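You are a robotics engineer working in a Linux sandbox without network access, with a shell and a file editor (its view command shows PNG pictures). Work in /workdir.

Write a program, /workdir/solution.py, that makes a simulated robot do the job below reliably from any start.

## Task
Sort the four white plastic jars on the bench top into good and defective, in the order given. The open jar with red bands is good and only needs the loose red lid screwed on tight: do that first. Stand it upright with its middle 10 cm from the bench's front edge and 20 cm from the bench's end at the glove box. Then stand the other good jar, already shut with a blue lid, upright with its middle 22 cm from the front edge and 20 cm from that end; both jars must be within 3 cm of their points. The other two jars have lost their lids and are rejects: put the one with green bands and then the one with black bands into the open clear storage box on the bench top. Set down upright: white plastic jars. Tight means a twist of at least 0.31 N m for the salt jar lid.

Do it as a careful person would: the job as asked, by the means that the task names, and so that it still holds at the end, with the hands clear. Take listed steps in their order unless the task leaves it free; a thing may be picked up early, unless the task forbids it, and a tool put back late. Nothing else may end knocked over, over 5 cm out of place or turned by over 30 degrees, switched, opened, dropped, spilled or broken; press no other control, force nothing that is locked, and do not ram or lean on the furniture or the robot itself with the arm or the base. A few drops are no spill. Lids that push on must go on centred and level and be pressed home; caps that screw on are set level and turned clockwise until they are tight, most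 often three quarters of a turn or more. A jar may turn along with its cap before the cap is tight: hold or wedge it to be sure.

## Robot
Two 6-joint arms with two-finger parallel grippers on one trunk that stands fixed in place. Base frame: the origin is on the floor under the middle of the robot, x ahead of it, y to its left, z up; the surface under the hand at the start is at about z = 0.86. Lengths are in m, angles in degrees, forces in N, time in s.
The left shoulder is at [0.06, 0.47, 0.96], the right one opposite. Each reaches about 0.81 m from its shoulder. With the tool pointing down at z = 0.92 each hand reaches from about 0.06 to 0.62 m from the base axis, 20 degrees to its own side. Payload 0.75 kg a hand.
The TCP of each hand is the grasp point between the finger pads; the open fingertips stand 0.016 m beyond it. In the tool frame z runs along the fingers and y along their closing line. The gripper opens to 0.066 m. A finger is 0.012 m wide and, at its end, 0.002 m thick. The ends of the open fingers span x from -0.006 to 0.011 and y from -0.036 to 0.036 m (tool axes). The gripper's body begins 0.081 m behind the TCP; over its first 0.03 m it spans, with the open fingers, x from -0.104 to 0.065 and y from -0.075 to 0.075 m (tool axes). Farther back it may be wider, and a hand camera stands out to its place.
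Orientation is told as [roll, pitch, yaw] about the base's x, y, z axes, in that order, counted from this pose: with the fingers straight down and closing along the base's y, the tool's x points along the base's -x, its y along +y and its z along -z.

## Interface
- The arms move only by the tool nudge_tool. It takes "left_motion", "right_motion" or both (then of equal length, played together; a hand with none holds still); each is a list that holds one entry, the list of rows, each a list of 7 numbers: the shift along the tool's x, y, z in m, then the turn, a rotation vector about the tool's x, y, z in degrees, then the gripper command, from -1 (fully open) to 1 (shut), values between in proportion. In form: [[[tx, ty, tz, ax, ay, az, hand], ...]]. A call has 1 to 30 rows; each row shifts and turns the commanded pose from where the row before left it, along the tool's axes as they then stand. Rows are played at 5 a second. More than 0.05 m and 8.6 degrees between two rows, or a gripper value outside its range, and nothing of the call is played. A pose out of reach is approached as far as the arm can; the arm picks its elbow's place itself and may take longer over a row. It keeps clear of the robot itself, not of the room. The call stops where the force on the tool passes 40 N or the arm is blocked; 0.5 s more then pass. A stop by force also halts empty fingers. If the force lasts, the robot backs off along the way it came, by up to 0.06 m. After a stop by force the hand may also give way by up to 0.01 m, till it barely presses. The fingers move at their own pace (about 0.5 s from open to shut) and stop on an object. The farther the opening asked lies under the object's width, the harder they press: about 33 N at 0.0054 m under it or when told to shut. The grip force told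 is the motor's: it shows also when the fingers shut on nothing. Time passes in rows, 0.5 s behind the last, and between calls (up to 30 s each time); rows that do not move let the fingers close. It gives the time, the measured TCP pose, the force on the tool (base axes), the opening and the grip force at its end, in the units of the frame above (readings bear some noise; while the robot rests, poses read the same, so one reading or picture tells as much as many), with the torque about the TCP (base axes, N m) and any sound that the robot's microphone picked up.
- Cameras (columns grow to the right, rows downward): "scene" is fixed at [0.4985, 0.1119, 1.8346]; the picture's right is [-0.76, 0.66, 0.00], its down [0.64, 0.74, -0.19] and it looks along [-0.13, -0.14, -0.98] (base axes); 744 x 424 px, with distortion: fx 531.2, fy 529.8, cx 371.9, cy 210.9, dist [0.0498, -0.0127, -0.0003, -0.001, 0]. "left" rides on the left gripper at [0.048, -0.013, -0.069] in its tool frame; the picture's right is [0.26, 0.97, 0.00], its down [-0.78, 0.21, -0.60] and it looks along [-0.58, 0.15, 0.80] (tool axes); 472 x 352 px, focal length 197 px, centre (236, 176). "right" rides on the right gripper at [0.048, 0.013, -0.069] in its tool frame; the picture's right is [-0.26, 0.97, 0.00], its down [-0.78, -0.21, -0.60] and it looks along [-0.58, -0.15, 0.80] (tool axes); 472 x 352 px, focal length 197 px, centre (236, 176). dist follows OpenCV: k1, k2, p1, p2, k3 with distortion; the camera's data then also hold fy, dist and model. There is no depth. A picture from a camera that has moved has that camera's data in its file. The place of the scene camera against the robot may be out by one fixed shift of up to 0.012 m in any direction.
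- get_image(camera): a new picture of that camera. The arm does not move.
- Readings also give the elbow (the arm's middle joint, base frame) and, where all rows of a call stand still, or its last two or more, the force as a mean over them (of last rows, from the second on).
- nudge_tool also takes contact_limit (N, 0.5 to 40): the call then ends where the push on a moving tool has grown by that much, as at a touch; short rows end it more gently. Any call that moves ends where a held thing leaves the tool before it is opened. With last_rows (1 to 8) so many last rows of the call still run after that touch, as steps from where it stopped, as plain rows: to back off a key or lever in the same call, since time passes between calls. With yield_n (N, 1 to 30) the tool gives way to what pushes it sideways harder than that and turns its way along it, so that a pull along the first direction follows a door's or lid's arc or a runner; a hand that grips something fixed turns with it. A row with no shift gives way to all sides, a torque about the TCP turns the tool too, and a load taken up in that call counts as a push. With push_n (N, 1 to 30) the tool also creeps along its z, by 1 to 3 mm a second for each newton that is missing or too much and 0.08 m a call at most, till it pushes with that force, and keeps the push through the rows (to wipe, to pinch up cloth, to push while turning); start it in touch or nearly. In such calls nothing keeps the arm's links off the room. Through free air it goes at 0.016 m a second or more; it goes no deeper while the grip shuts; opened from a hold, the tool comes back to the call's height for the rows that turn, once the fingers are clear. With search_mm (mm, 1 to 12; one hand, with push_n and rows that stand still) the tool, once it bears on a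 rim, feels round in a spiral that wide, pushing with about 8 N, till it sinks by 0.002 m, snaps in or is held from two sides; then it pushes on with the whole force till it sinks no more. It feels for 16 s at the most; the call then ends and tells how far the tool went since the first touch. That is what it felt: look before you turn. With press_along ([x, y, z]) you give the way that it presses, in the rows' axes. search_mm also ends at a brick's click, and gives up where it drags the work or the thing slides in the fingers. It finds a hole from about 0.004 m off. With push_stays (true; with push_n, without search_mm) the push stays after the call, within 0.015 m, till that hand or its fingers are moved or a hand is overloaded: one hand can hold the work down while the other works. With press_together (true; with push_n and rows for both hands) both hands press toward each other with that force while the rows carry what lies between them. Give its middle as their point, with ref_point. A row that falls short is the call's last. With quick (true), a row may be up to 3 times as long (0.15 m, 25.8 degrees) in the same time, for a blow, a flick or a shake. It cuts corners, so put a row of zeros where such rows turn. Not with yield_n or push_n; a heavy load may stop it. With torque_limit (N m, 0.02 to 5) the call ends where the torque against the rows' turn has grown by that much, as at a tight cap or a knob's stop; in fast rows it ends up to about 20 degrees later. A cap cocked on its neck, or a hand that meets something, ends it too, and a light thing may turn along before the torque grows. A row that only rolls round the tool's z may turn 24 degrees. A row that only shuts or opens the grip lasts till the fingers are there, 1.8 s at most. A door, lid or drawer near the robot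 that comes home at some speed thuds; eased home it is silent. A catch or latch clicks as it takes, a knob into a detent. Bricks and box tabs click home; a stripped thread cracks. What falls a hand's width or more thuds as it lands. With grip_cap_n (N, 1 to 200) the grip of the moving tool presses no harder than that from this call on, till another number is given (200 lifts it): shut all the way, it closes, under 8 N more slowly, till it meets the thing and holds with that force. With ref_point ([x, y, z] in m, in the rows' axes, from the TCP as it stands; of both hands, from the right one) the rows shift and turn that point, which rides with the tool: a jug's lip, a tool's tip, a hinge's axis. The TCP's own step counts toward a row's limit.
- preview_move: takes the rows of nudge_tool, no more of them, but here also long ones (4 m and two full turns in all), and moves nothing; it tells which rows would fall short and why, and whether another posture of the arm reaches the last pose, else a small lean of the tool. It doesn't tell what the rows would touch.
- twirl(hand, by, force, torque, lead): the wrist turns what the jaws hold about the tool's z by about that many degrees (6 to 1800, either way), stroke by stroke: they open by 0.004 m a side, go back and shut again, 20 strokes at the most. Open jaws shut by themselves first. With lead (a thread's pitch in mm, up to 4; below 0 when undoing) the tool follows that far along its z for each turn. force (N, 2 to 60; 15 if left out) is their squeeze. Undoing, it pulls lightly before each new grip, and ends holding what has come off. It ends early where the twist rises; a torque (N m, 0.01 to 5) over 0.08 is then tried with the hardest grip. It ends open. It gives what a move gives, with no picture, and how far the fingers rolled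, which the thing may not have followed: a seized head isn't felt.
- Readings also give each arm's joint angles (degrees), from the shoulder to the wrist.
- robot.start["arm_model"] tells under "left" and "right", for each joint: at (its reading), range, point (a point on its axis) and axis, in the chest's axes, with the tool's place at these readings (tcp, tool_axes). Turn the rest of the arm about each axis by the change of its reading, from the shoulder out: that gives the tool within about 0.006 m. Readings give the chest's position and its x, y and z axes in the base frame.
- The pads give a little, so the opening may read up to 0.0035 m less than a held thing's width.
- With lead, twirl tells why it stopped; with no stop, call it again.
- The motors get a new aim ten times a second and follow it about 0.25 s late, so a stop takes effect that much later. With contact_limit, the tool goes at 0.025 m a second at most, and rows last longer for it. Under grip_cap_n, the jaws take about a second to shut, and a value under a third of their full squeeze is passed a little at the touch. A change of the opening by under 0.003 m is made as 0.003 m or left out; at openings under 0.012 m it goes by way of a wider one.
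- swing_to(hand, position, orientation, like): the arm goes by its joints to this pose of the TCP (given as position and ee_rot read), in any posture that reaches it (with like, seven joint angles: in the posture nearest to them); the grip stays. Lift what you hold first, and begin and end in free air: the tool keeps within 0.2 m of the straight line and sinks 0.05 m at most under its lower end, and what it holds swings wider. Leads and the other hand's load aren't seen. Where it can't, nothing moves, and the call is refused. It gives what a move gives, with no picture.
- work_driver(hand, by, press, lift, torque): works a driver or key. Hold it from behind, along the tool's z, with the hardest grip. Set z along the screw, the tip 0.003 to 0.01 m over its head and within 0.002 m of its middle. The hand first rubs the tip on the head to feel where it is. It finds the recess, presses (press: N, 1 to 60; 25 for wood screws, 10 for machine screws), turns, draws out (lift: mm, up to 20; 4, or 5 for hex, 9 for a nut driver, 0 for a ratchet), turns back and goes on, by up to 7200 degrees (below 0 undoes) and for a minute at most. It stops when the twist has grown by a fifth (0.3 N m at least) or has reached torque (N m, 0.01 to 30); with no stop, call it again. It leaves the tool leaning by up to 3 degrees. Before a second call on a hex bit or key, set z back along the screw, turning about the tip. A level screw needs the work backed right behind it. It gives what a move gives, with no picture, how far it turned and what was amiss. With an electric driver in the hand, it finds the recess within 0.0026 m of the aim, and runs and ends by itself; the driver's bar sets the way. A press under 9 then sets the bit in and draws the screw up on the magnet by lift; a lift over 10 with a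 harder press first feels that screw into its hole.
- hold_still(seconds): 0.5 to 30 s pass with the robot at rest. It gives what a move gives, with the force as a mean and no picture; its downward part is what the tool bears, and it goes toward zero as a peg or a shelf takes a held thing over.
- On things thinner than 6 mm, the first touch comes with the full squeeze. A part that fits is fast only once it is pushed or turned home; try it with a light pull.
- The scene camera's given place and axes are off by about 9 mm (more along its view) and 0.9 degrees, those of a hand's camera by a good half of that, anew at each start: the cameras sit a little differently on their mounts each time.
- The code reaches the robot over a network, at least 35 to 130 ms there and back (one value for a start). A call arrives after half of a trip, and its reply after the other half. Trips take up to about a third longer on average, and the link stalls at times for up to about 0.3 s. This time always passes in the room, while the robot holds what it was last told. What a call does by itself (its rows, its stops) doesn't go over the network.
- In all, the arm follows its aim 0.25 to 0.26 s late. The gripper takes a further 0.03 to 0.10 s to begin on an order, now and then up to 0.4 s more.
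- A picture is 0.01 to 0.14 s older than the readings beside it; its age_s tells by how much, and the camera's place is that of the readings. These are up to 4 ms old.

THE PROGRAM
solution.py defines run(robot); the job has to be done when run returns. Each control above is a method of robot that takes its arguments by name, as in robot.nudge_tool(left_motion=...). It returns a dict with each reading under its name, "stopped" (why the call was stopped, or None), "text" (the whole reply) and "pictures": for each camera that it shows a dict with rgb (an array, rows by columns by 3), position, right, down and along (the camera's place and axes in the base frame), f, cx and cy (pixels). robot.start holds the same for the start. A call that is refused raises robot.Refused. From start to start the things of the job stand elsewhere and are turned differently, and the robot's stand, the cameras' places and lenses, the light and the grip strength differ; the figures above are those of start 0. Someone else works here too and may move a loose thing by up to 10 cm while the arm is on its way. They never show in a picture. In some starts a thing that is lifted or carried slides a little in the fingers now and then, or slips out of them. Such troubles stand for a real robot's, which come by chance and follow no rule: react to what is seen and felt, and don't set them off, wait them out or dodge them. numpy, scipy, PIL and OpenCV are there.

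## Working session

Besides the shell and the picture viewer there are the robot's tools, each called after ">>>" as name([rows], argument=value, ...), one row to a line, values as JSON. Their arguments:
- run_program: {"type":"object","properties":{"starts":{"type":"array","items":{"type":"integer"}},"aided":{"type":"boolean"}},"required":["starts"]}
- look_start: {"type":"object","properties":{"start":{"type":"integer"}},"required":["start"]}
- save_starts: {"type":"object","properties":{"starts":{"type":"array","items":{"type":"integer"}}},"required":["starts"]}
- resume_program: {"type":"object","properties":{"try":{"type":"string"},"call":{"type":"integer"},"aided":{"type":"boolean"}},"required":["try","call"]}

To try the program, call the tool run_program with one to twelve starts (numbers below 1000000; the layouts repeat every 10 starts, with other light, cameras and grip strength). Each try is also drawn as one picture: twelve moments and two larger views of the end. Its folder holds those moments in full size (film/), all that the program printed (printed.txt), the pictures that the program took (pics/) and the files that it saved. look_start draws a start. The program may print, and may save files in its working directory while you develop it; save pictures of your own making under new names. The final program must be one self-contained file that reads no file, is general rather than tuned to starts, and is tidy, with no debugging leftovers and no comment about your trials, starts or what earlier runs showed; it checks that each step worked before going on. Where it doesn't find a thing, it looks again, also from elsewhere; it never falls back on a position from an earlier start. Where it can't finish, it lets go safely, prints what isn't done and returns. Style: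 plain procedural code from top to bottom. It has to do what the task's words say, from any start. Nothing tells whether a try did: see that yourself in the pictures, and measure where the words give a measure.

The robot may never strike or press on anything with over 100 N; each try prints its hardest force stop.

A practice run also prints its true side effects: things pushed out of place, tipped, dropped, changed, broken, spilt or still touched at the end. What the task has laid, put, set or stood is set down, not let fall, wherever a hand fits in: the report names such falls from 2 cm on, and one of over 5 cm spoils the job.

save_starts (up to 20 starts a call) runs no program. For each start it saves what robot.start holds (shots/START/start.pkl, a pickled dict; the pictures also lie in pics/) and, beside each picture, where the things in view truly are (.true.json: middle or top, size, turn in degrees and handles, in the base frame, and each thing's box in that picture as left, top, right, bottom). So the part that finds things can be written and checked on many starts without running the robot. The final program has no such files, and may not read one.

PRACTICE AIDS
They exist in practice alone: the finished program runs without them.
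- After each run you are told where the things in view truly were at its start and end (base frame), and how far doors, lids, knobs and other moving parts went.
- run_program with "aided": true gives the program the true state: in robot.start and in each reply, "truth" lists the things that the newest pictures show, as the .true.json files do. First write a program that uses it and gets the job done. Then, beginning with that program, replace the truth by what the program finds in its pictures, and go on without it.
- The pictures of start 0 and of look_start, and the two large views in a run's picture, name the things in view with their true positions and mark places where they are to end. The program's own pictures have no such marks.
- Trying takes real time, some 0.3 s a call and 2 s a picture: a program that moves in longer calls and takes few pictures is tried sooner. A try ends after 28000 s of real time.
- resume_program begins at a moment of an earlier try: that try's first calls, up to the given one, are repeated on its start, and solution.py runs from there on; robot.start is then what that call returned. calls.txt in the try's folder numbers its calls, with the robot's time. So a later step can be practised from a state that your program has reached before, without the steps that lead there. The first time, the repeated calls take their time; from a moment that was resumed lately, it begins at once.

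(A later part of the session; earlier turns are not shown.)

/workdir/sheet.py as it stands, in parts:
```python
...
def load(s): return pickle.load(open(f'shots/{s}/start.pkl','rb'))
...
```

View /workdir/tmp/h.png

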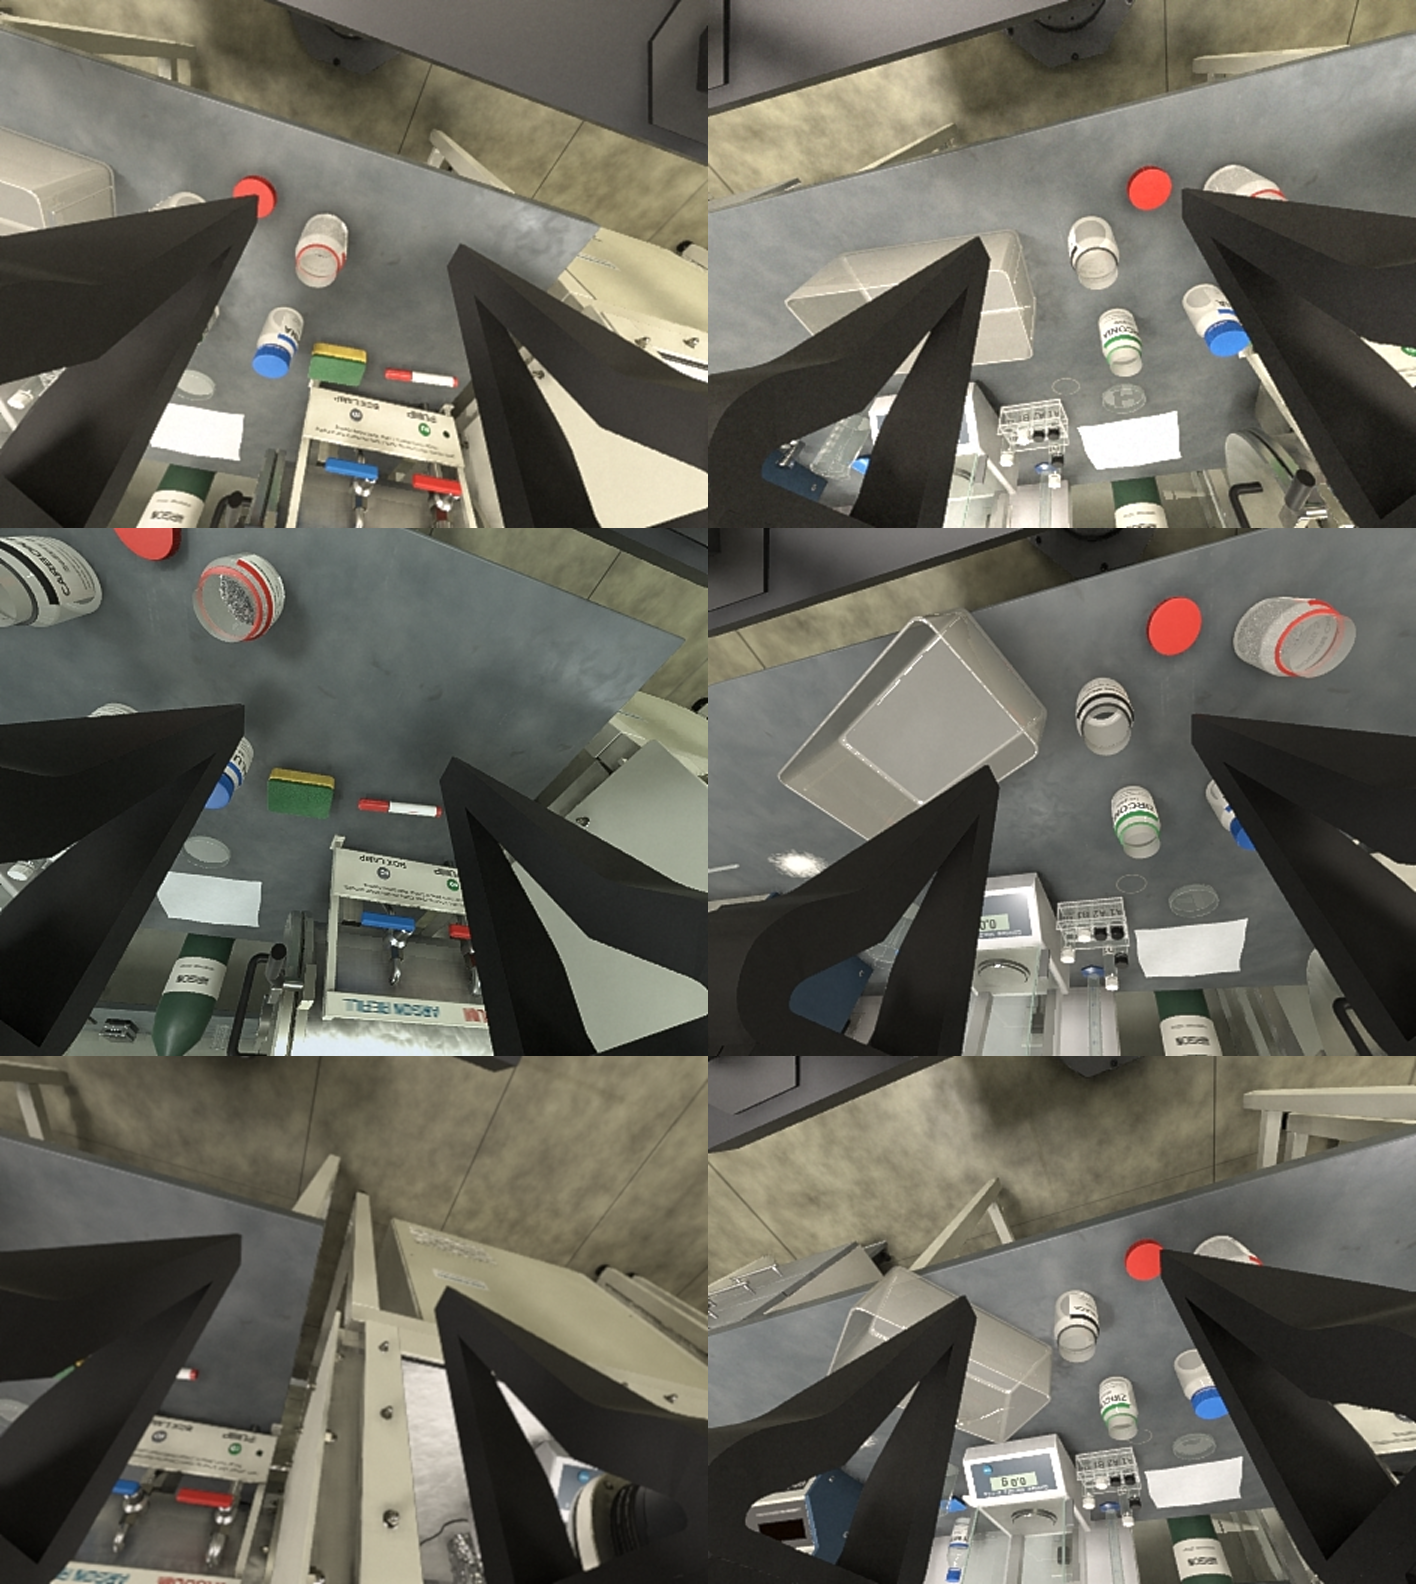

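```bash
cd /workdir; cat > solution.py <<'E'
import numpy as np, pickle, os
from scipy.spatial.transform import Rotation as Rot
def show(tag,r,h='right'):
    print(tag, r['clock'], r[h+'_position'], r[h+'_ee_rot'], r[h+'_force'], r[h+'_opening'], r['stopped'], list(r.get('pictures',{}).keys()))
def run(robot):
    print(os.getcwd(), os.listdir('.'), [a for a in dir(robot) if not a.startswith('_')])
    show('s',robot.start)
    r=robot.nudge_tool(right_motion=[[[0,0,0,0,0,0,-1]]]); show('zero',r); print(r['text']); print(r.keys())
    r=robot.nudge_tool(right_motion=[[[0,0,0,0,0,0,-1]]]); show('zero',r)
    r=robot.nudge_tool(right_motion=[[[-0.03,0,0.02,0,0,0,-1]]*3]); show('fwd',r)
    r=robot.nudge_tool(right_motion=[[[0,0,0,0,0,0,-1]]]); show('zero',r)
    r=robot.hold_still(seconds=1); show('hold',r); print(r['text'])
    for i in range(6):
        r=robot.nudge_tool(right_motion=[[[-0.002,0,0,0,0,0,-1]]]); show('2mm x',r)
    for i in range(6):
        r=robot.nudge_tool(right_motion=[[[0,0.002,0,0,0,0,-1]]]); show('2mm y',r)
    for i in range(6):
        r=robot.nudge_tool(right_motion=[[[0,-0.002,0,0,0,0,-1]]]); show('-2mm y',r)
    for i in range(6):
        r=robot.nudge_tool(right_motion=[[[0,0,-0.002,0,0,0,-1]]]); show('2mm up',r)
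    r=robot.preview_move(right_motion=[[[-0.5,0,0,0,0,0,-1]]]); print(r)
    r=robot.get_image(camera='right'); print(r['text']); print(r.keys()); print(r.get('truth'))
    r=robot.swing_to(hand='right',position=[0.35,-0.2,1.15],orientation=[0,-30,30]); show('swing',r); print(r['text'])
    r=robot.nudge_tool(right_motion=[[[0,0,0,0,0,0,-1]]]); show('zero',r)
E
```

```text
(no output)
```

>>> run_program(starts=[0], aided=true)

```text
start 0: the program ran to its end; ended at 27 s after 33 calls; force stops 0; side effects: none; picture: runs/003_start0/film.png
truly, at the start (base frame, m): salt jar middle [0.401, 0.108, 0.906], turned 127.0 degrees; front strip of the bench top [0.42, -0.6, 0.86], turned -90.0 degrees; alumina jar middle [0.581, 0.082, 0.906], turned -171.0 degrees; zirconia jar middle [0.599, -0.058, 0.906], turned -111.0 degrees; top storage box middle [0.454, -0.302, 0.911], turned 176.0 degrees; carbon black jar middle [0.427, -0.072, 0.906], turned 33.0 degrees; salt jar lid middle [0.375, 0.01, 0.868], turned -90.0 degrees; alumina jar lid middle [0.581, 0.082, 0.948], turned -171.0 degrees; airlock door clamp middle [0.693, 0.095, 1.1], turned to -0.0 degrees (shut 0.0, open 90.0)
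truly, at the end (base frame, m): salt jar middle [0.401, 0.108, 0.906], turned 127.0 degrees; front strip of the bench top [0.42, -0.6, 0.86], turned -90.0 degrees; alumina jar middle [0.581, 0.082, 0.906], turned -171.0 degrees; zirconia jar middle [0.599, -0.058, 0.906], turned -111.0 degrees; top storage box middle [0.454, -0.302, 0.911], turned 176.0 degrees; carbon black jar middle [0.427, -0.072, 0.906], turned 33.0 degrees; salt jar lid middle [0.375, 0.01, 0.868], turned -90.0 degrees; alumina jar lid middle [0.581, 0.082, 0.948], turned -171.0 degrees; airlock door clamp middle [0.693, 0.095, 1.1], turned to -0.0 degrees (shut 0.0, open 90.0)
truly, parts that move: airlock door clamp turns from 0 (shut) to 90 (open) degrees: -0 at the start, -0 to -0 on the way, -0 at the end; argon refill valve turns from 0 (shut) to 90 (open) degrees: -0 at the start, -0 to -0 on the way, -0 at the end
 0.863], [0.611, 0.232, 0.877], [0.619, 0.143, 0.889]], 'top_z': 0.892}], 'pictures': {}}
taken
dict_keys(['stopped', 'text', 'taken', 'truth', 'pictures'])
[{'name': 'salt jar', 'centre': [0.401, 0.108, 0.906], 'size': [0.06, 0.06, 0.093], 'yaw': 127.0, 'tilt': 0, 'foot_top_z': [0.86, 0.953]}, {'name': 'front strip of the bench', 'top': [0.42, -0.6, 0.86], 'size': [2.0, 0.24], 'yaw': -90.0}, {'name': 'alumina jar', 'centre': [0.581, 0.082, 0.906], 'size': [0.06, 0.06, 0.093], 'yaw': -171.0, 'tilt': 0, 'foot_top_z': [0.86, 0.953]}, {'name': 'zirconia jar', 'centre': [0.599, -0.058, 0.906], 'size': [0.06, 0.06, 0.093], 'yaw': -111.0, 'tilt': 0, 'foot_top_z': [0.86, 0.953]}, {'name': 'top storage box', 'centre': [0.454, -0.302, 0.911], 'size': [0.149, 0.262, 0.103], 'yaw': 176.0, 'tilt': 0, 'foot_top_z': [0.86, 0.963]}, {'name': 'carbon black jar', 'centre': [0.427, -0.072, 0.906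], 'size': [0.06, 0.06, 0.093], 'yaw': 33.0, 'tilt': 0, 'foot_top_z': [0.86, 0.953]}, {'name': 'salt jar lid', 'centre': [0.375, 0.01, 0.868], 'size': [0.051, 0.051, 0.016], 'yaw': -90.0, 'tilt': 0, 'foot_top_z': [0.86, 0.876]}, {'name': 'alumina jar lid', 'centre': [0.581, 0.082, 0.948], 'size': [0.051, 0.051, 0.016], 'yaw': -171.0, 'tilt': 0, 'foot_top_z': [0.94, 0.956]}, {'name': 'airlock door clamp', 'centre': [0.693, 0.095, 1.1], 'handles': [[0.645, 0.09, 1.1]], 'moves': 'turns', 'axis': [0.0, 1.0, 0.0], 'pivot': [0.715, 0.1, 1.1], 'now': -0.0, 'shut_open': [0.0, 90.0]}, {'name': 'sponge', 'centre': [0.645, 0.19, 0.876], 'corners': [[0.679, 0.148, 0.863], [0.671, 0.237, 0.863], [0.611, 0.232, 0.877], [0.619, 0.143, 0.889]], 'top_z': 0.892}]
swing 26.0 [0.3523, -0.1952, 1.1378] [-0.4, -28.1, 30.1] [9.5, 12.6, 10.0] 0.0659 None []
clock: 26.0
left_position: [0.2628, 0.1247, 1.1488]
left_ee_rot: [0.6, 0.5, 0.1]
left_force: [0.8, -1.1, -0.2]
left_ft_torque: [0.07, -0.02, 0.04]
left_opening: 0.0659
left_grasp_force: 0.0
left_joint angles: [59.5, 12.6, 0.0, 56.2, 0.2, 112.0, 59.6]
left_elbow: [0.1231, 0.364, 1.2402]
right_position: [0.3523, -0.1952, 1.1378]
right_ee_rot: [-0.4, -28.1, 30.1]
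right_force: [9.5, 12.6, 10.0]
right_ft_torque: [-0.26, 0.29, -0.07]
right_opening: 0.0659
right_grasp_force: 0.1
right_joint angles: [47.4, -8.5, 0.0, 89.2, -8.8, 72.7, 18.0]
right_elbow: [0.0701, -0.4592, 1.266]
chest position: [0.0, 0.0, 0.9601]
chest axes: [[1.0, 0.0, 0.0], [0.0, 1.0, 0.0], [0.0, 0.0, 1.0]]
zero 26.8 [0.3526, -0.1957, 1.1377] [-0.4, -28.2, 30.2] [8.7, 11.3, 9.0] 0.0659 None []
```

```bash
cd /workdir; ls -R runs/003_start0 | head -40; cut -c1-420 runs/003_start0/printed.txt | head -90; head -8 runs/003_start0/calls.txt
```

```text
runs/003_start0:
calls.txt
film
film.png
pics
printed.txt
solution.py

runs/003_start0/film:
00_0s.png
01_5s.png
02_5s.png
03_11s.png
04_11s.png
05_16s.png
06_16s.png
07_21s.png
08_21s.png
09_27s.png
10_27s.png
11_27s.png

runs/003_start0/pics:
000_left.json
000_left.png
000_right.json
000_right.png
000_scene.json
000_scene.png
035_right.json
035_right.png
/workdir/runs/003_start0 ['.link', 'solution.py', 'printed.txt', 'pics'] ['Refused', 'start']
s 0.0 [0.2805, -0.0752, 1.1487] [-0.6, 0.3, 0.0] [-1.7, -3.7, -4.3] 0.0659 None ['scene', 'right', 'left']
zero 0.8 [0.2799, -0.0751, 1.1489] [-0.6, 0.5, 0.1] [-5.1, -9.1, -8.7] 0.0659 None []
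clock: 0.8
left_position: [0.2624, 0.1243, 1.1491]
left_ee_rot: [0.5, 0.4, 0.0]
left_force: [1.2, -3.1, 2.9]
left_mean force: [0.95, -2.63, 2.44]
left_ft_torque: [0.07, -0.03, 0.03]
left_opening: 0.0659
left_grasp_force: 0.0
left_joint angles: [59.6, 12.6, 0.0, 56.1, 0.1, 112.0, 59.6]
left_elbow: [0.1221, 0.363, 1.24]
right_position: [0.2799, -0.0751, 1.1489]
right_ee_rot: [-0.6, 0.5, 0.1]
right_force: [-5.1, -9.1, -8.7]
right_mean force: [-4.83, -7.24, -7.52]
right_ft_torque: [0.31, -0.27, -0.09]
right_opening: 0.0659
right_grasp_force: 0.0
right_joint angles: [60.8, 29.1, 0.0, 29.7, 0.2, 122.0, 60.8]
right_elbow: [0.1569, -0.297, 1.193]
right joints allow a turn about the tool's z of: [110.0, -230.0]
chest position: [0.0, 0.0, 0.9601]
chest axes: [[1.0, 0.0, 0.0], [0.0, 1.0, 0.0], [0.0, 0.0, 1.0]]
dict_keys(['stopped', 'text', 'clock', 'left_position', 'left_ee_rot', 'left_force', 'left_mean force', 'left_ft_torque', 'left_opening', 'left_grasp_force', 'left_joint angles', 'left_elbow', 'right_position', 'right_ee_rot', 'right_force', 'right_mean force', 'right_ft_torque', 'right_opening', 'right_grasp_force', 'right_joint angles', 'right_elbow', "right joints allow a turn about the tool's z of", 'chest positi
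zero 1.6 [0.2799, -0.0751, 1.149] [-0.5, 0.5, 0.1] [-5.2, -8.2, -8.3] 0.0659 None []
fwd 2.7 [0.3676, -0.0765, 1.0948] [-0.5, 0.5, -0.1] [-14.9, -19.1, -11.3] 0.0659 None []
zero 3.5 [0.368, -0.0764, 1.0943] [-0.5, 0.5, -0.1] [-15.0, -16.7, -9.9] 0.0659 None []
hold 5.1 [0.3682, -0.0763, 1.0945] [-0.4, 0.4, -0.1] [-13.1, -16.2, -9.0] 0.0659 None []
clock: 5.1
left_position: [0.2625, 0.1244, 1.1489]
left_ee_rot: [0.6, 0.4, 0.0]
left_force: [0.9, -2.3, 2.0]
left_mean force: [0.8, -2.34, 2.33]
left_ft_torque: [0.06, -0.05, 0.08]
left_opening: 0.0659
left_grasp_force: 0.1
left_joint angles: [59.6, 12.6, 0.0, 56.1, 0.1, 112.0, 59.6]
left_elbow: [0.123, 0.3633, 1.2399]
right_position: [0.3682, -0.0763, 1.0945]
right_ee_rot: [-0.4, 0.4, -0.1]
right_force: [-13.1, -16.2, -9.0]
right_mean force: [-13.99, -16.81, -9.52]
right_ft_torque: [-0.25, 0.27, 0.0]
right_opening: 0.0659
right_grasp_force: 0.1
right_joint angles: [51.9, 39.9, 0.0, 21.8, 0.1, 118.9, 52.1]
right_elbow: [0.207, -0.283, 1.1519]
chest position: [0.0, 0.0, 0.9601]
chest axes: [[1.0, 0.0, 0.0], [0.0, 1.0, 0.0], [0.0, 0.0, 1.0]]
2mm x 5.8 [0.3703, -0.0762, 1.0936] [-0.4, 0.4, -0.1] [-15.0, -17.7, -10.6] 0.0659 None []
2mm x 6.6 [0.373, -0.0747, 1.0936] [-0.1, 0.2, -0.1] [-12.4, -15.6, -10.2] 0.0659 None []
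2mm x 7.4 [0.3749, -0.076, 1.0934] [-0.1, 0.1, -0.1] [-12.0, -13.9, -8.2] 0.0659 None []
2mm x 8.2 [0.3764, -0.077, 1.0933] [0.0, 0.1, -0.1] [-8.8, -9.3, -3.8] 0.0659 None []
2mm x 8.9 [0.3774, -0.0764, 1.0913] [-0.1, 0.2, -0.1] [-11.8, -12.1, -7.8] 0.0659 None []
2mm x 9.7 [0.378, -0.0762, 1.0912] [-0.1, 0.2, -0.1] [-10.5, -12.1, -6.0] 0.0659 None []
2mm y 10.5 [0.3784, -0.0759, 1.0908] [-0.1, 0.2, -0.1] [-1.0, -1.3, 2.5] 0.0659 None []
2mm y 11.3 [0.3784, -0.0758, 1.0904] [-0.1, 0.2, -0.1] [0.2, 0.4, 2.9] 0.0659 None []
2mm y 12.1 [0.3786, -0.0756, 1.09] [-0.1, 0.2, -0.1] [-7.6, -10.8, -4.7] 0.0659 None []
2mm y 12.8 [0.3786, -0.0755, 1.0902] [-0.1, 0.1, -0.1] [-7.9, -9.9, -4.5] 0.0659 None []
2mm y 13.6 [0.3785, -0.0753, 1.09] [-0.1, 0.2, -0.2] [-5.7, -8.3, -1.9] 0.0659 None []
2mm y 14.4 [0.3784, -0.0735, 1.091] [0.3, -0.2, -0.2] [-5.5, -9.1, -2.5] 0.0659 None []
-2mm y 15.2 [0.3779, -0.0737, 1.0892] [-0.1, 0.2, -0.2] [-4.4, -6.2, -1.5] 0.0659 None []
-2mm y 15.9 [0.3793, -0.0723, 1.0786] [-1.2, 1.0, -0.2] [3.5, 5.3, -0.3] 0.0659 None []
-2mm y 16.7 [0.3792, -0.0724, 1.0715] [-1.7, 1.5, -0.2] [15.1, 20.4, 8.5] 0.0659 None []
-2mm y 17.5 [0.3801, -0.0741, 1.072] [-1.6, 1.4, -0.1] [19.0, 23.9, 11.6] 0.0659 None []
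-2mm y 18.3 [0.3803, -0.0762, 1.0723] [-1.6, 1.4, -0.1] [19.7, 26.4, 13.1] 0.0659 None []
-2mm y 19.1 [0.3801, -0.0786, 1.0732] [-1.6, 1.4, -0.1] [20.7, 27.6, 13.5] 0.0659 None []
2mm up 19.8 [0.3802, -0.079, 1.0736] [-1.6, 1.4, -0.1] [10.4, 13.9, 1.8] 0.0659 None []
2mm up 20.6 [0.3801, -0.0799, 1.0751] [-1.7, 1.5, -0.1] [-4.6, -4.5, -10.1] 0.0659 None []
2mm up 21.4 [0.3796, -0.0807, 1.0792] [-1.5, 1.3, -0.1] [-5.2, -5.8, -10.2] 0.0659 None []
2mm up 22.2 [0.3795, -0.0813, 1.0818] [-1.4, 1.2, -0.1] [-6.4, -7.7, -11.0] 0.0659 None []
2mm up 22.9 [0.3789, -0.0818, 1.0909] [-0.8, 0.7, -0.1] [-9.2, -11.6, -9.4] 0.0659 None []
2mm up 23.7 [0.3782, -0.0828, 1.0941] [-0.6, 0.6, -0.1] [-8.7, -10.4, -9.2] 0.0659 None []
{'stopped': None, 'text': 'right hand would fall short: row 1 (row 1: the arm is stretched; short by 0.501 m and 0.0 degrees; no clear posture reaches the last pose from here)', 'right hand would fall short': 'row 1 (row 1: the arm is stretched; short by 0.501 m and 0.0 degrees; no clear posture reaches the last pose from here)', 'truth': [{'name': 'salt jar', 'centre': [0.401, 0.108, 0.906], 'size': [0.06, 0.06, 0.0
taken
dict_keys(['stopped', 'text', 'taken', 'truth', 'pictures'])
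[{'name': 'salt jar', 'centre': [0.401, 0.108, 0.906], 'size': [0.06, 0.06, 0.093], 'yaw': 127.0, 'tilt': 0, 'foot_top_z': [0.86, 0.953]}, {'name': 'front strip of the bench', 'top': [0.42, -0.6, 0.86], 'size': [2.0, 0.24], 'yaw': -90.0}, {'name': 'alumina jar', 'centre': [0.581, 0.082, 0.906], 'size': [0.06, 0.06, 0.093], 'yaw': -171.0, 'tilt': 0, 'foot_top_z': [0.86, 0.953]}, {'name': 'zirconia jar', 'centre': [0.5
swing 26.0 [0.3523, -0.1952, 1.1378] [-0.4, -28.1, 30.1] [9.5, 12.6, 10.0] 0.0659 None []
clock: 26.0
left_position: [0.2628, 0.1247, 1.1488]
left_ee_rot: [0.6, 0.5, 0.1]
left_force: [0.8, -1.1, -0.2]
left_ft_torque: [0.07, -0.02, 0.04]
left_opening: 0.0659
left_grasp_force: 0.0
left_joint angles: [59.5, 12.6, 0.0, 56.2, 0.2, 112.0, 59.6]
left_elbow: [0.1231, 0.364, 1.2402]
right_position: [0.3523, -0.1952, 1.1378]
1 0.8 s nudge_tool
2 1.6 s nudge_tool
3 2.7 s nudge_tool
4 3.5 s nudge_tool
5 5.1 s hold_still
6 5.8 s nudge_tool
7 6.6 s nudge_tool
8 7.4 s nudge_tool
```

```bash
cd /workdir; cat > solution.py <<'E'
import numpy as np, pickle, os
def run(robot):
    log=[]
    def go(tag,rows,**k):
        r=robot.nudge_tool(right_motion=[rows],**k)
        log.append((tag,rows,{a:b for a,b in r.items() if a not in('truth','pictures','text')}))
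    def hold(s):
        r=robot.hold_still(seconds=s)
        log.append(('hold',[],{a:b for a,b in r.items() if a not in('truth','pictures','text')}))
    log.append(('start',[],{a:b for a,b in robot.start.items() if a not in('truth','pictures','text')}))
    go('a',[[-0.02,-0.02,0.02,0,0,0,-1]]*4)
    for i in range(3): hold(2)
    for i in range(4): go('0',[[0,0,0,0,0,0,-1]])
    for ax in range(3):
        for rep in range(2):
            for s in (1,-1):
                d=[0,0,0,0,0,0,-1]; d[ax]=0.015*s
                go('big',[d]*2); hold(1)
    for ax in range(3):
        for s in (1,-1,-1,1):
            for i in range(5):
                d=[0,0,0,0,0,0,-1]; d[ax]=0.003*s
                go('small',[d])
    pickle.dump(log,open('log.pkl','wb'))
E
cat > kin.py <<'E'
import numpy as np
from scipy.spatial.transform import Rotation as Rot
R0=np.diag([-1.,1.,-1.])
def rpy2R(e): return Rot.from_euler('xyz',e,degrees=True).as_matrix()@R0
def R2rpy(R): return Rot.from_matrix(R@R0.T).as_euler('xyz',degrees=True)
class Arm:
    def __init__(s,m,chest):
        idx=[0,1,3,4,5,6]
        s.at=np.radians(np.array(m['at'])[idx]); s.rng=np.radians(np.array(m['range'])[idx])
        s.pt=np.array(m['point'])[idx]+chest; s.ax=np.array(m['axis'])[idx]; s.ax/=np.linalg.norm(s.ax,axis=1)[:,None]
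        s.tcp=np.array(m['tcp'])+chest; s.R=Rot.from_matrix(np.array(m['tool_axes']).T).as_matrix()
    def fk(s,q,full=False):
        R=np.eye(3);t=np.zeros(3);P=[];A=[]
        for i in range(6):
            P.append(R@s.pt[i]+t);A.append(R@s.ax[i])
            Ri=Rot.from_rotvec(s.ax[i]*(q[i]-s.at[i])).as_matrix()
            t=t+R@(s.pt[i]-Ri@s.pt[i]);R=R@Ri
        p=R@s.tcp+t
        if full: return p,R@s.R,np.array(P),np.array(A)
        return p,R@s.R
    def jac(s,q):
        p,R,P,A=s.fk(q,True)
        return np.vstack([np.cross(A,p-P).T,A.T])
    def ik(s,p,R,q):
        q=np.array(q,float)
        for _ in range(50):
            p0,R0_=s.fk(q); e=np.r_[p-p0,Rot.from_matrix(R@R0_.T).as_rotvec()]
            if np.abs(e).max()<1e-7: break
            J=s.jac(q); d=np.linalg.solve(J.T@J+1e-6*np.eye(6),J.T@e); q+=d/max(1,np.abs(d).max()/0.3)
        return q
def q6(r,h): return np.radians(np.array(r[h+'_joint angles'])[[0,1,3,4,5,6]])
E
```

```text
(no output)
```

>>> run_program(starts=[0])

```text
start 0: the program ran to its end; ended at 89 s after 92 calls; force stops 0; side effects: none; picture: runs/004_start0/film.png
truly, at the start (base frame, m): salt jar middle [0.401, 0.108, 0.906], turned 127.0 degrees; front strip of the bench top [0.42, -0.6, 0.86], turned -90.0 degrees; alumina jar middle [0.581, 0.082, 0.906], turned -171.0 degrees; zirconia jar middle [0.599, -0.058, 0.906], turned -111.0 degrees; top storage box middle [0.454, -0.302, 0.911], turned 176.0 degrees; carbon black jar middle [0.427, -0.072, 0.906], turned 33.0 degrees; salt jar lid middle [0.375, 0.01, 0.868], turned -90.0 degrees; alumina jar lid middle [0.581, 0.082, 0.948], turned -171.0 degrees; airlock door clamp middle [0.693, 0.095, 1.1], turned to -0.0 degrees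 (shut 0.0, open 90.0)
truly, at the end (base frame, m): salt jar middle [0.401, 0.108, 0.906], turned 127.0 degrees; front strip of the bench top [0.42, -0.6, 0.86], turned -90.0 degrees; alumina jar middle [0.581, 0.082, 0.906], turned -171.0 degrees; zirconia jar middle [0.599, -0.058, 0.906], turned -111.0 degrees; top storage box middle [0.454, -0.302, 0.911], turned 176.0 degrees; carbon black jar middle [0.427, -0.072, 0.906], turned 33.0 degrees; salt jar lid middle [0.375, 0.01, 0.868], turned -90.0 degrees; alumina jar lid middle [0.581, 0.082, 0.948], turned -171.0 degrees; airlock door clamp middle [0.693, 0.095, 1.1], turned to -0.0 degrees (shut 0.0, open 90.0)
truly, parts that move: airlock door clamp turns from 0 (shut) to 90 (open) degrees: -0 at the start, -0 to -0 on the way, -0 at the end
```

```bash
cd /workdir; cat > an1.py <<'E'
import pickle,sys
from kin import *
np.set_printoptions(precision=1,suppress=True,linewidth=200,floatmode='fixed',sign=' ')
log=pickle.load(open(sys.argv[1]+'/log.pkl','rb'))
st=log[0][2]; A=Arm(st['arm_model']['right'],np.array(st['chest position']))
p=np.array(st['right_position']);R=rpy2R(st['right_ee_rot'])
p=np.array([0.28,-0.0757,1.15]);R=rpy2R([0,0,0])
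for tag,rows,r in log[1:]:
    for row in rows:
        p=p+R@np.array(row[:3]);R=R@Rot.from_rotvec(np.radians(row[3:6])).as_matrix()
    pm=np.array(r['right_position']);Rm=rpy2R(r['right_ee_rot'])
    qm=A.ik(pm,Rm,q6(r,'right')); qc=A.ik(p,R,qm)
    print('%5s'%tag,(p*1000),'err',(pm-p)*1000,'dq',np.array2string(np.degrees(qm-qc),precision=2),'F',np.array(r['right_force']))
E
python3 an1.py runs/004_start0
```

```text
    a [ 360.0 -155.7 1070.0] err [ 0.8  3.9 -9.8] dq [ 0.15  2.22 -1.36  0.27  1.33  0.17] F [ 16.7  18.1   9.3]
 hold [ 360.0 -155.7 1070.0] err [  1.0   2.7 -10.0] dq [ 0.06  1.99 -0.99  0.19  1.11  0.07] F [ 14.4  16.1   7.5]
 hold [ 360.0 -155.7 1070.0] err [ 0.9  2.4 -9.9] dq [ 0.04  1.93 -0.92  0.20  1.10  0.15] F [ 11.9  13.0   6.2]
 hold [ 360.0 -155.7 1070.0] err [ 0.7  2.3 -9.7] dq [ 0.02  1.83 -0.81  0.27  1.02  0.14] F [ 10.7  11.7   4.5]
    0 [ 360.0 -155.7 1070.0] err [ 0.7  2.3 -9.6] dq [ 0.02  1.83 -0.83  0.27  1.04  0.14] F [ 10.5  11.5   3.9]
    0 [ 360.0 -155.7 1070.0] err [ 0.7  2.2 -9.5] dq [ 0.01  1.82 -0.83  0.27  1.05  0.13] F [ 11.1  11.3   3.6]
    0 [ 360.0 -155.7 1070.0] err [ 0.7  2.1 -9.4] dq [ 0.00  1.81 -0.83  0.27  1.07  0.12] F [ 10.0  10.2   2.7]
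    0 [ 360.0 -155.7 1070.0] err [ 0.7  2.1 -9.3] dq [ 0.00  1.81 -0.85  0.27  1.09  0.12] F [  9.4  10.3   3.5]
  big [ 330.0 -155.7 1070.0] err [ 4.6  1.4 -8.9] dq [-0.48  2.15 -1.29  0.28  1.11 -0.38] F [ 15.1  16.2   8.6]
 hold [ 330.0 -155.7 1070.0] err [ 4.1  1.6 -9.1] dq [-0.41  2.01 -1.05  0.27  0.87 -0.30] F [ 13.3  14.7   6.8]
  big [ 360.0 -155.7 1070.0] err [-2.1 -2.7  2.4] dq [-0.18 -0.48  0.23  0.29  0.52 -0.14] F [-14.5 -14.0 -11.2]
 hold [ 360.0 -155.7 1070.0] err [-1.6 -2.6  2.8] dq [-0.22 -0.37  0.00  0.29  0.65 -0.18] F [-13.3 -13.3  -9.6]
  big [ 330.0 -155.7 1070.0] err [ 4.5  0.1 -7.0] dq [-0.59  1.86 -1.24  0.27  1.21 -0.47] F [ 15.3  16.1   9.3]
 hold [ 330.0 -155.7 1070.0] err [ 4.0  0.0 -7.3] dq [-0.54  1.77 -1.05  0.27  1.11 -0.43] F [ 14.0  15.1   7.8]
  big [ 360.0 -155.7 1070.0] err [-3.5 -1.8  2.1] dq [ 0.04 -0.56  0.41  0.29  0.43  0.07] F [-14.0 -14.2 -11.4]
 hold [ 360.0 -155.7 1070.0] err [-2.5 -1.7  2.3] dq [-0.05 -0.38  0.11  0.29  0.54 -0.01] F [-12.7 -13.6  -9.8]
  big [ 360.0 -125.7 1070.0] err [-0.8 -4.7  1.9] dq [-0.42 -0.63  0.60  0.24  0.37 -0.28] F [-14.9 -16.5 -12.8]
 hold [ 360.0 -125.7 1070.0] err [-0.8 -4.2  2.3] dq [-0.38 -0.52  0.35  0.24  0.50 -0.34] F [-14.1 -16.5 -11.3]
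  big [ 360.0 -155.7 1070.0] err [ 1.0  3.6 -8.2] dq [ 0.11  2.02 -1.38  0.27  1.26  0.23] F [ 15.3  17.9   9.3]
 hold [ 360.0 -155.7 1070.0] err [ 1.3  2.8 -8.1] dq [ 0.01  1.93 -1.27  0.26  1.24  0.13] F [ 13.3  15.5   8.1]
  big [ 360.0 -125.7 1070.0] err [-0.7 -3.9  1.3] dq [-0.36 -0.49  0.50  0.24  0.33 -0.22] F [-14.6 -18.3 -12.1]
 hold [ 360.0 -125.7 1070.0] err [-0.7 -3.2  1.7] dq [-0.30 -0.34  0.20  0.24  0.48 -0.26] F [-13.5 -16.6 -10.5]
  big [ 360.0 -155.7 1070.0] err [  0.4   3.6 -10.7] dq [ 0.17  1.86 -0.67  0.27  0.71  0.28] F [ 15.3  17.4   7.9]
 hold [ 360.0 -155.7 1070.0] err [  0.2   2.6 -10.9] dq [ 0.10  1.67 -0.34  0.26  0.57  0.21] F [ 14.8  17.1   8.4]
  big [ 360.0 -155.7 1040.0] err [ -0.2   1.9 -11.3] dq [ 0.07  1.65 -0.23  0.26  0.48  0.16] F [ 15.9  17.4   6.2]
 hold [ 360.0 -155.7 1040.0] err [ -0.3   1.7 -11.4] dq [ 0.06  1.60 -0.14  0.26  0.44  0.15] F [ 14.7  16.6   6.1]
  big [ 360.0 -155.7 1070.0] err [ -0.6   0.5 -10.6] dq [-0.05  1.15  0.36  0.33  0.31 -0.02] F [-5.2 -4.0 -9.7]
 hold [ 360.0 -155.7 1070.0] err [-0.2  0.5 -9.4] dq [-0.05  1.19  0.08  0.25  0.49 -0.04] F [-4.0 -3.6 -9.4]
  big [ 360.0 -155.7 1040.0] err [ 0.1  1.0 -8.4] dq [-0.07  1.50 -0.56  0.33  0.90  0.02] F [ 15.5  15.1   5.9]
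 hold [ 360.0 -155.7 1040.0] err [-0.0  1.0 -8.8] dq [-0.03  1.43 -0.39  0.25  0.72  0.06] F [ 14.4  14.6   6.8]
  big [ 360.0 -155.7 1070.0] err [-0.3  0.6 -9.1] dq [-0.06  1.03  0.25  0.32  0.27 -0.04] F [-6.3 -6.5 -9.5]
 hold [ 360.0 -155.7 1070.0] err [-0.2  0.7 -8.2] dq [-0.03  1.03  0.08  0.25  0.37 -0.01] F [-5.8 -5.8 -9.3]
small [ 357.0 -155.7 1070.0] err [ 2.8  0.7 -8.0] dq [-0.32  1.49 -0.63  0.25  0.62 -0.30] F [ 10.1  10.4   3.0]
small [ 354.0 -155.7 1070.0] err [  3.6   0.7 -10.1] dq [-0.41  1.89 -0.79  0.27  0.81 -0.29] F [ 16.9  16.4   9.0]
small [ 351.0 -155.7 1070.0] err [ 4.0  0.8 -9.6] dq [-0.44  1.97 -0.99  0.28  0.93 -0.33] F [ 16.4  15.8   9.0]
small [ 348.0 -155.7 1070.0] err [ 4.6  0.3 -9.1] dq [-0.55  1.98 -1.09  0.28  1.01 -0.44] F [ 16.3  15.8   9.2]
small [ 345.0 -155.7 1070.0] err [ 4.1  0.5 -8.5] dq [-0.50  1.94 -1.13  0.29  1.09 -0.38] F [ 16.0  16.4   8.2]
small [ 348.0 -155.7 1070.0] err [ 1.0  0.5 -8.5] dq [-0.16  1.43 -0.41  0.22  0.81 -0.05] F [ 8.5  9.9  3.5]
small [ 351.0 -155.7 1070.0] err [-0.7 -0.6 -7.9] dq [-0.11  0.96  0.14  0.28  0.65 -0.10] F [-5.5 -4.3 -7.9]
small [ 354.0 -155.7 1070.0] err [-2.6 -0.9 -7.3] dq [ 0.05  0.54  0.64  0.27  0.44  0.06] F [-6.1 -6.7 -9.7]
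small [ 357.0 -155.7 1070.0] err [-2.3 -0.7 -2.9] dq [ 0.02  0.11  0.40  0.31  0.33  0.05] F [-10.9 -10.7 -10.8]
small [ 360.0 -155.7 1070.0] err [-3.2 -0.8  0.9] dq [ 0.13 -0.33  0.30  0.22  0.37  0.16] F [-14.1 -13.4 -12.0]
small [ 363.0 -155.7 1070.0] err [-2.6 -0.9  0.4] dq [ 0.06 -0.27  0.31  0.22  0.30  0.09] F [-15.7 -14.3 -11.4]
small [ 366.0 -155.7 1070.0] err [-2.6 -0.7  0.6] dq [ 0.08 -0.23  0.22  0.22  0.36  0.11] F [-15.3 -14.5 -11.3]
small [ 369.0 -155.7 1070.0] err [-2.0 -0.8  0.9] dq [-0.02 -0.20  0.12  0.29  0.36  0.02] F [-16.1 -14.5 -11.1]
small [ 372.0 -155.7 1070.0] err [-2.4 -0.9  1.9] dq [ 0.01 -0.25  0.01  0.29  0.53  0.05] F [-16.4 -14.9 -11.5]
small [ 375.0 -155.7 1070.0] err [-2.2 -1.3  1.9] dq [-0.05 -0.28  0.06  0.29  0.51 -0.00] F [-17.1 -14.5 -12.2]
small [ 372.0 -155.7 1070.0] err [ 0.8 -1.3  1.8] dq [-0.32  0.20 -0.65  0.29  0.73 -0.28] F [ 3.1  1.9  4.6]
small [ 369.0 -155.7 1070.0] err [ 1.6 -1.1 -1.4] dq [-0.38  0.71 -0.78  0.29  0.92 -0.24] F [ 11.7   9.5   9.6]
small [ 366.0 -155.7 1070.0] err [ 2.0 -0.8 -5.9] dq [-0.39  1.14 -0.54  0.30  0.81 -0.26] F [ 14.2  14.2   9.1]
small [ 363.0 -155.7 1070.0] err [ 2.9  0.1 -8.1] dq [-0.37  1.64 -0.85  0.24  0.98 -0.25] F [ 15.6  16.3   8.6]
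small [ 360.0 -155.7 1070.0] err [ 2.9 -0.2 -9.1] dq [-0.41  1.67 -0.69  0.25  0.92 -0.29] F [ 17.2  16.7   9.8]
small [ 360.0 -152.7 1070.0] err [ 1.5 -2.4 -9.1] dq [-0.48  1.10  0.15  0.25  0.65 -0.36] F [ 2.6  2.2 -2.9]
small [ 360.0 -149.7 1070.0] err [ 0.2 -2.6 -7.0] dq [-0.40  0.63  0.43  0.33  0.49 -0.27] F [-6.5 -8.2 -9.8]
small [ 360.0 -146.7 1070.0] err [-0.1 -2.7 -2.6] dq [-0.34  0.18  0.24  0.24  0.49 -0.21] F [-10.6 -11.0 -11.1]
small [ 360.0 -143.7 1070.0] err [-0.3 -3.8  1.3] dq [-0.41 -0.37  0.30  0.23  0.41 -0.28] F [-14.5 -16.0 -10.4]
small [ 360.0 -140.7 1070.0] err [-1.3 -4.0  2.7] dq [-0.36 -0.58  0.35  0.30  0.50 -0.31] F [-14.5 -16.9 -12.0]
small [ 360.0 -143.7 1070.0] err [-1.3 -0.9  2.7] dq [-0.09 -0.05 -0.45  0.30  0.77 -0.04] F [-5.8 -5.8 -3.6]
small [ 360.0 -146.7 1070.0] err [-0.8  0.7  0.8] dq [ 0.00  0.46 -0.84  0.31  0.93  0.04] F [ 7.2  9.1  8.8]
small [ 360.0 -149.7 1070.0] err [-1.0  2.4 -3.4] dq [ 0.20  0.98 -0.79  0.25  0.86  0.22] F [ 11.0  13.5   9.5]
small [ 360.0 -152.7 1070.0] err [-0.2  2.8 -6.5] dq [ 0.15  1.42 -0.83  0.26  0.89  0.18] F [ 11.5  14.3   7.8]
small [ 360.0 -155.7 1070.0] err [ 0.4  3.1 -9.1] dq [ 0.12  1.82 -0.91  0.26  0.99  0.14] F [ 16.0  17.8   8.5]
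small [ 360.0 -158.7 1070.0] err [ 0.7  1.9 -9.1] dq [-0.01  1.67 -0.67  0.25  0.91  0.01] F [ 15.7  16.9   8.8]
small [ 360.0 -161.7 1070.0] err [ 0.5  1.8 -8.8] dq [ 0.01  1.62 -0.65  0.24  0.93  0.02] F [ 16.2  16.7   8.8]
small [ 360.0 -164.7 1070.0] err [ 1.1  2.4 -9.5] dq [ 0.01  1.79 -0.75  0.23  0.87  0.02] F [ 15.5  16.3   8.7]
small [ 360.0 -167.7 1070.0] err [ 1.1  2.7 -9.1] dq [ 0.05  1.84 -0.88  0.22  0.95  0.06] F [ 15.7  16.4   8.7]
small [ 360.0 -170.7 1070.0] err [ 1.5  2.2 -8.2] dq [-0.06  1.78 -0.96  0.28  1.02 -0.05] F [ 16.0  17.0   8.7]
small [ 360.0 -167.7 1070.0] err [ 1.5 -1.2 -8.1] dq [-0.39  1.26 -0.24  0.28  0.82 -0.37] F [ 8.5  8.5  2.6]
small [ 360.0 -164.7 1070.0] err [ 0.8 -2.8 -6.8] dq [-0.44  0.77  0.21  0.22  0.65 -0.33] F [-5.4 -7.4 -9.3]
small [ 360.0 -161.7 1070.0] err [-0.1 -2.7 -3.8] dq [-0.38  0.33  0.26  0.29  0.54 -0.25] F [ -8.6  -9.0 -11.1]
small [ 360.0 -158.7 1070.0] err [-0.6 -3.8 -0.5] dq [-0.43 -0.17  0.34  0.29  0.53 -0.30] F [-11.4 -12.7 -11.4]
small [ 360.0 -155.7 1070.0] err [-1.3 -3.2  2.3] dq [-0.30 -0.44  0.19  0.29  0.52 -0.17] F [-13.8 -15.7 -11.1]
small [ 360.0 -155.7 1067.0] err [-0.7 -2.6  5.3] dq [-0.27 -0.33 -0.53  0.22  0.93 -0.14] F [-0.7 -1.2  4.2]
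small [ 360.0 -155.7 1064.0] err [-0.3 -2.2  5.4] dq [-0.30 -0.27 -0.64  0.28  0.91 -0.17] F [ 5.2  4.6  8.3]
small [ 360.0 -155.7 1061.0] err [-0.0 -2.0  5.3] dq [-0.31 -0.21 -0.71  0.28  0.92 -0.18] F [ 5.0  3.9  8.9]
small [ 360.0 -155.7 1058.0] err [-0.3 -2.0  4.0] dq [-0.29 -0.18 -0.50  0.29  0.82 -0.16] F [ 5.9  5.6  7.6]
small [ 360.0 -155.7 1055.0] err [ 0.2 -1.7  5.0] dq [-0.27 -0.10 -0.81  0.21  0.98 -0.15] F [ 4.8  5.4  7.8]
small [ 360.0 -155.7 1058.0] err [-0.2 -2.0  1.9] dq [-0.30 -0.10 -0.22  0.29  0.60 -0.27] F [-8.6 -9.2 -6.6]
small [ 360.0 -155.7 1061.0] err [-0.8 -2.6  0.4] dq [-0.30 -0.10  0.07  0.29  0.59 -0.27] F [-12.9 -13.3 -10.4]
small [ 360.0 -155.7 1064.0] err [-1.2 -2.8 -1.4] dq [-0.25 -0.17  0.52  0.23  0.28 -0.22] F [-11.4 -13.0 -11.2]
small [ 360.0 -155.7 1067.0] err [-0.9 -2.5  1.8] dq [-0.28 -0.28  0.06  0.29  0.50 -0.24] F [-13.2 -14.2 -11.5]
small [ 360.0 -155.7 1070.0] err [-1.0 -2.3  2.1] dq [-0.25 -0.14 -0.20  0.29  0.76 -0.21] F [-13.1 -14.3 -11.2]
small [ 360.0 -155.7 1073.0] err [-1.5 -2.9  1.8] dq [-0.26 -0.32  0.12  0.29  0.62 -0.22] F [-13.3 -13.7 -11.5]
small [ 360.0 -155.7 1076.0] err [-1.1 -2.3  2.3] dq [-0.24 -0.25 -0.07  0.29  0.60 -0.19] F [-15.0 -14.8 -11.5]
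small [ 360.0 -155.7 1079.0] err [-1.6 -2.7  1.4] dq [-0.20 -0.37  0.27  0.22  0.45 -0.16] F [-14.7 -15.4 -12.7]
small [ 360.0 -155.7 1082.0] err [-0.9 -2.3  1.4] dq [-0.26 -0.25  0.09  0.29  0.43 -0.21] F [-15.8 -14.9 -12.3]
small [ 360.0 -155.7 1085.0] err [-1.6 -2.5  2.2] dq [-0.21 -0.36  0.10  0.29  0.53 -0.16] F [-14.3 -14.9 -12.0]
small [ 360.0 -155.7 1082.0] err [-0.6 -1.5  5.2] dq [-0.21 -0.14 -0.80  0.29  0.94 -0.16] F [ 3.7  4.6  8.2]
small [ 360.0 -155.7 1079.0] err [-0.1 -1.3  5.3] dq [-0.24 -0.04 -0.97  0.29  1.00 -0.19] F [ 4.3  4.2  9.0]
small [ 360.0 -155.7 1076.0] err [ 0.1 -1.3  5.4] dq [-0.23  0.04 -1.10  0.22  1.13 -0.19] F [ 5.0  5.2  9.6]
small [ 360.0 -155.7 1073.0] err [-0.2 -1.2  2.7] dq [-0.19  0.13 -0.71  0.22  0.93 -0.16] F [ 7.5  6.6  9.1]
small [ 360.0 -155.7 1070.0] err [ 0.2 -0.8  2.6] dq [-0.22  0.19 -0.78  0.29  0.86 -0.19] F [ 5.8  6.2  8.5]
```

```bash
cd /workdir
cat > exp.py <<'E'
import pickle
def toolR(tilt,yaw,roll=0):
    return Rot.from_euler('z',yaw,degrees=True).as_matrix()@Rot.from_euler('y',-tilt,degrees=True).as_matrix()@R0@Rot.from_euler('z',roll,degrees=True).as_matrix()
def run(robot):
    st=robot.start; log=[]
    T={t['name']:t for t in st['truth']}
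    lid=np.array(T['salt jar lid']['centre']); salt=np.array(T['salt jar']['centre'])
    arms={h:Arm(st['arm_model'][h],np.array(st['chest position'])) for h in('left','right')}
    rng=np.random.default_rng(0)
    def swing(h,p,R,seed):
        q=arms[h].ik(p,R,seed); p1,R1=arms[h].fk(q)
        if np.linalg.norm(p1-p)>1e-3 or (q<arms[h].rng[:,0]+.05).any() or (q>arms[h].rng[:,1]-.05).any(): return None
        d=np.degrees(q)
        try: return robot.swing_to(hand=h,position=list(map(float,p)),orientation=list(map(float,R2rpy(R))),like=[float(v) for v in (d[0],d[1],0,d[2],d[3],d[4],d[5])])
        except robot.Refused as e: print('refused',e); return None
    def seed(h,p,roll):
        s=1 if h=='left' else -1
        return np.array([np.arctan2(-s*(p[1]-s*.47),p[0]-.06),0.3,1.0,0,1.2,0])
    def park(h):
        s=1 if h=='left' else -1
        p=np.array([.24,s*.36,1.16]); return swing(h,p,toolR(0,-s*30),seed(h,p,0))
    park('left');park('right')
    pic=robot.get_image(camera='scene')['pictures']['scene']
    log.append(('scene',None,pic))
    for h in('left','right'):
        s=1 if h=='left' else -1
        n=0
        while n<18:
            p=np.array([lid[0]+rng.uniform(-.08,.08),lid[1]+rng.uniform(-.12,.12)+s*.06,rng.uniform(1.02,1.12)])
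            rad=np.degrees(np.arctan2(p[1]-s*.47,p[0]-.06))
            tilt=rng.uniform(-5,45); yaw=rad+rng.uniform(-30,30); roll=rng.uniform(-30,30)
            R=toolR(tilt,yaw,roll)
            if tilt<20: R=toolR(tilt,rad,0)@Rot.from_euler('z',rng.uniform(-100,100),degrees=True).as_matrix()
            r=swing(h,p,R,seed(h,p,0))
            if r is None: continue
            r=robot.hold_still(seconds=0.5)
            pic=robot.get_image(camera=h)['pictures'][h]
            log.append((h,{a:b for a,b in r.items() if a not in('truth','pictures','text')},pic)); n+=1
        park(h)
    pickle.dump((st,log),open('log.pkl','wb'))
E
cat kin.py exp.py > solution.py
```

```text
(no output)
```

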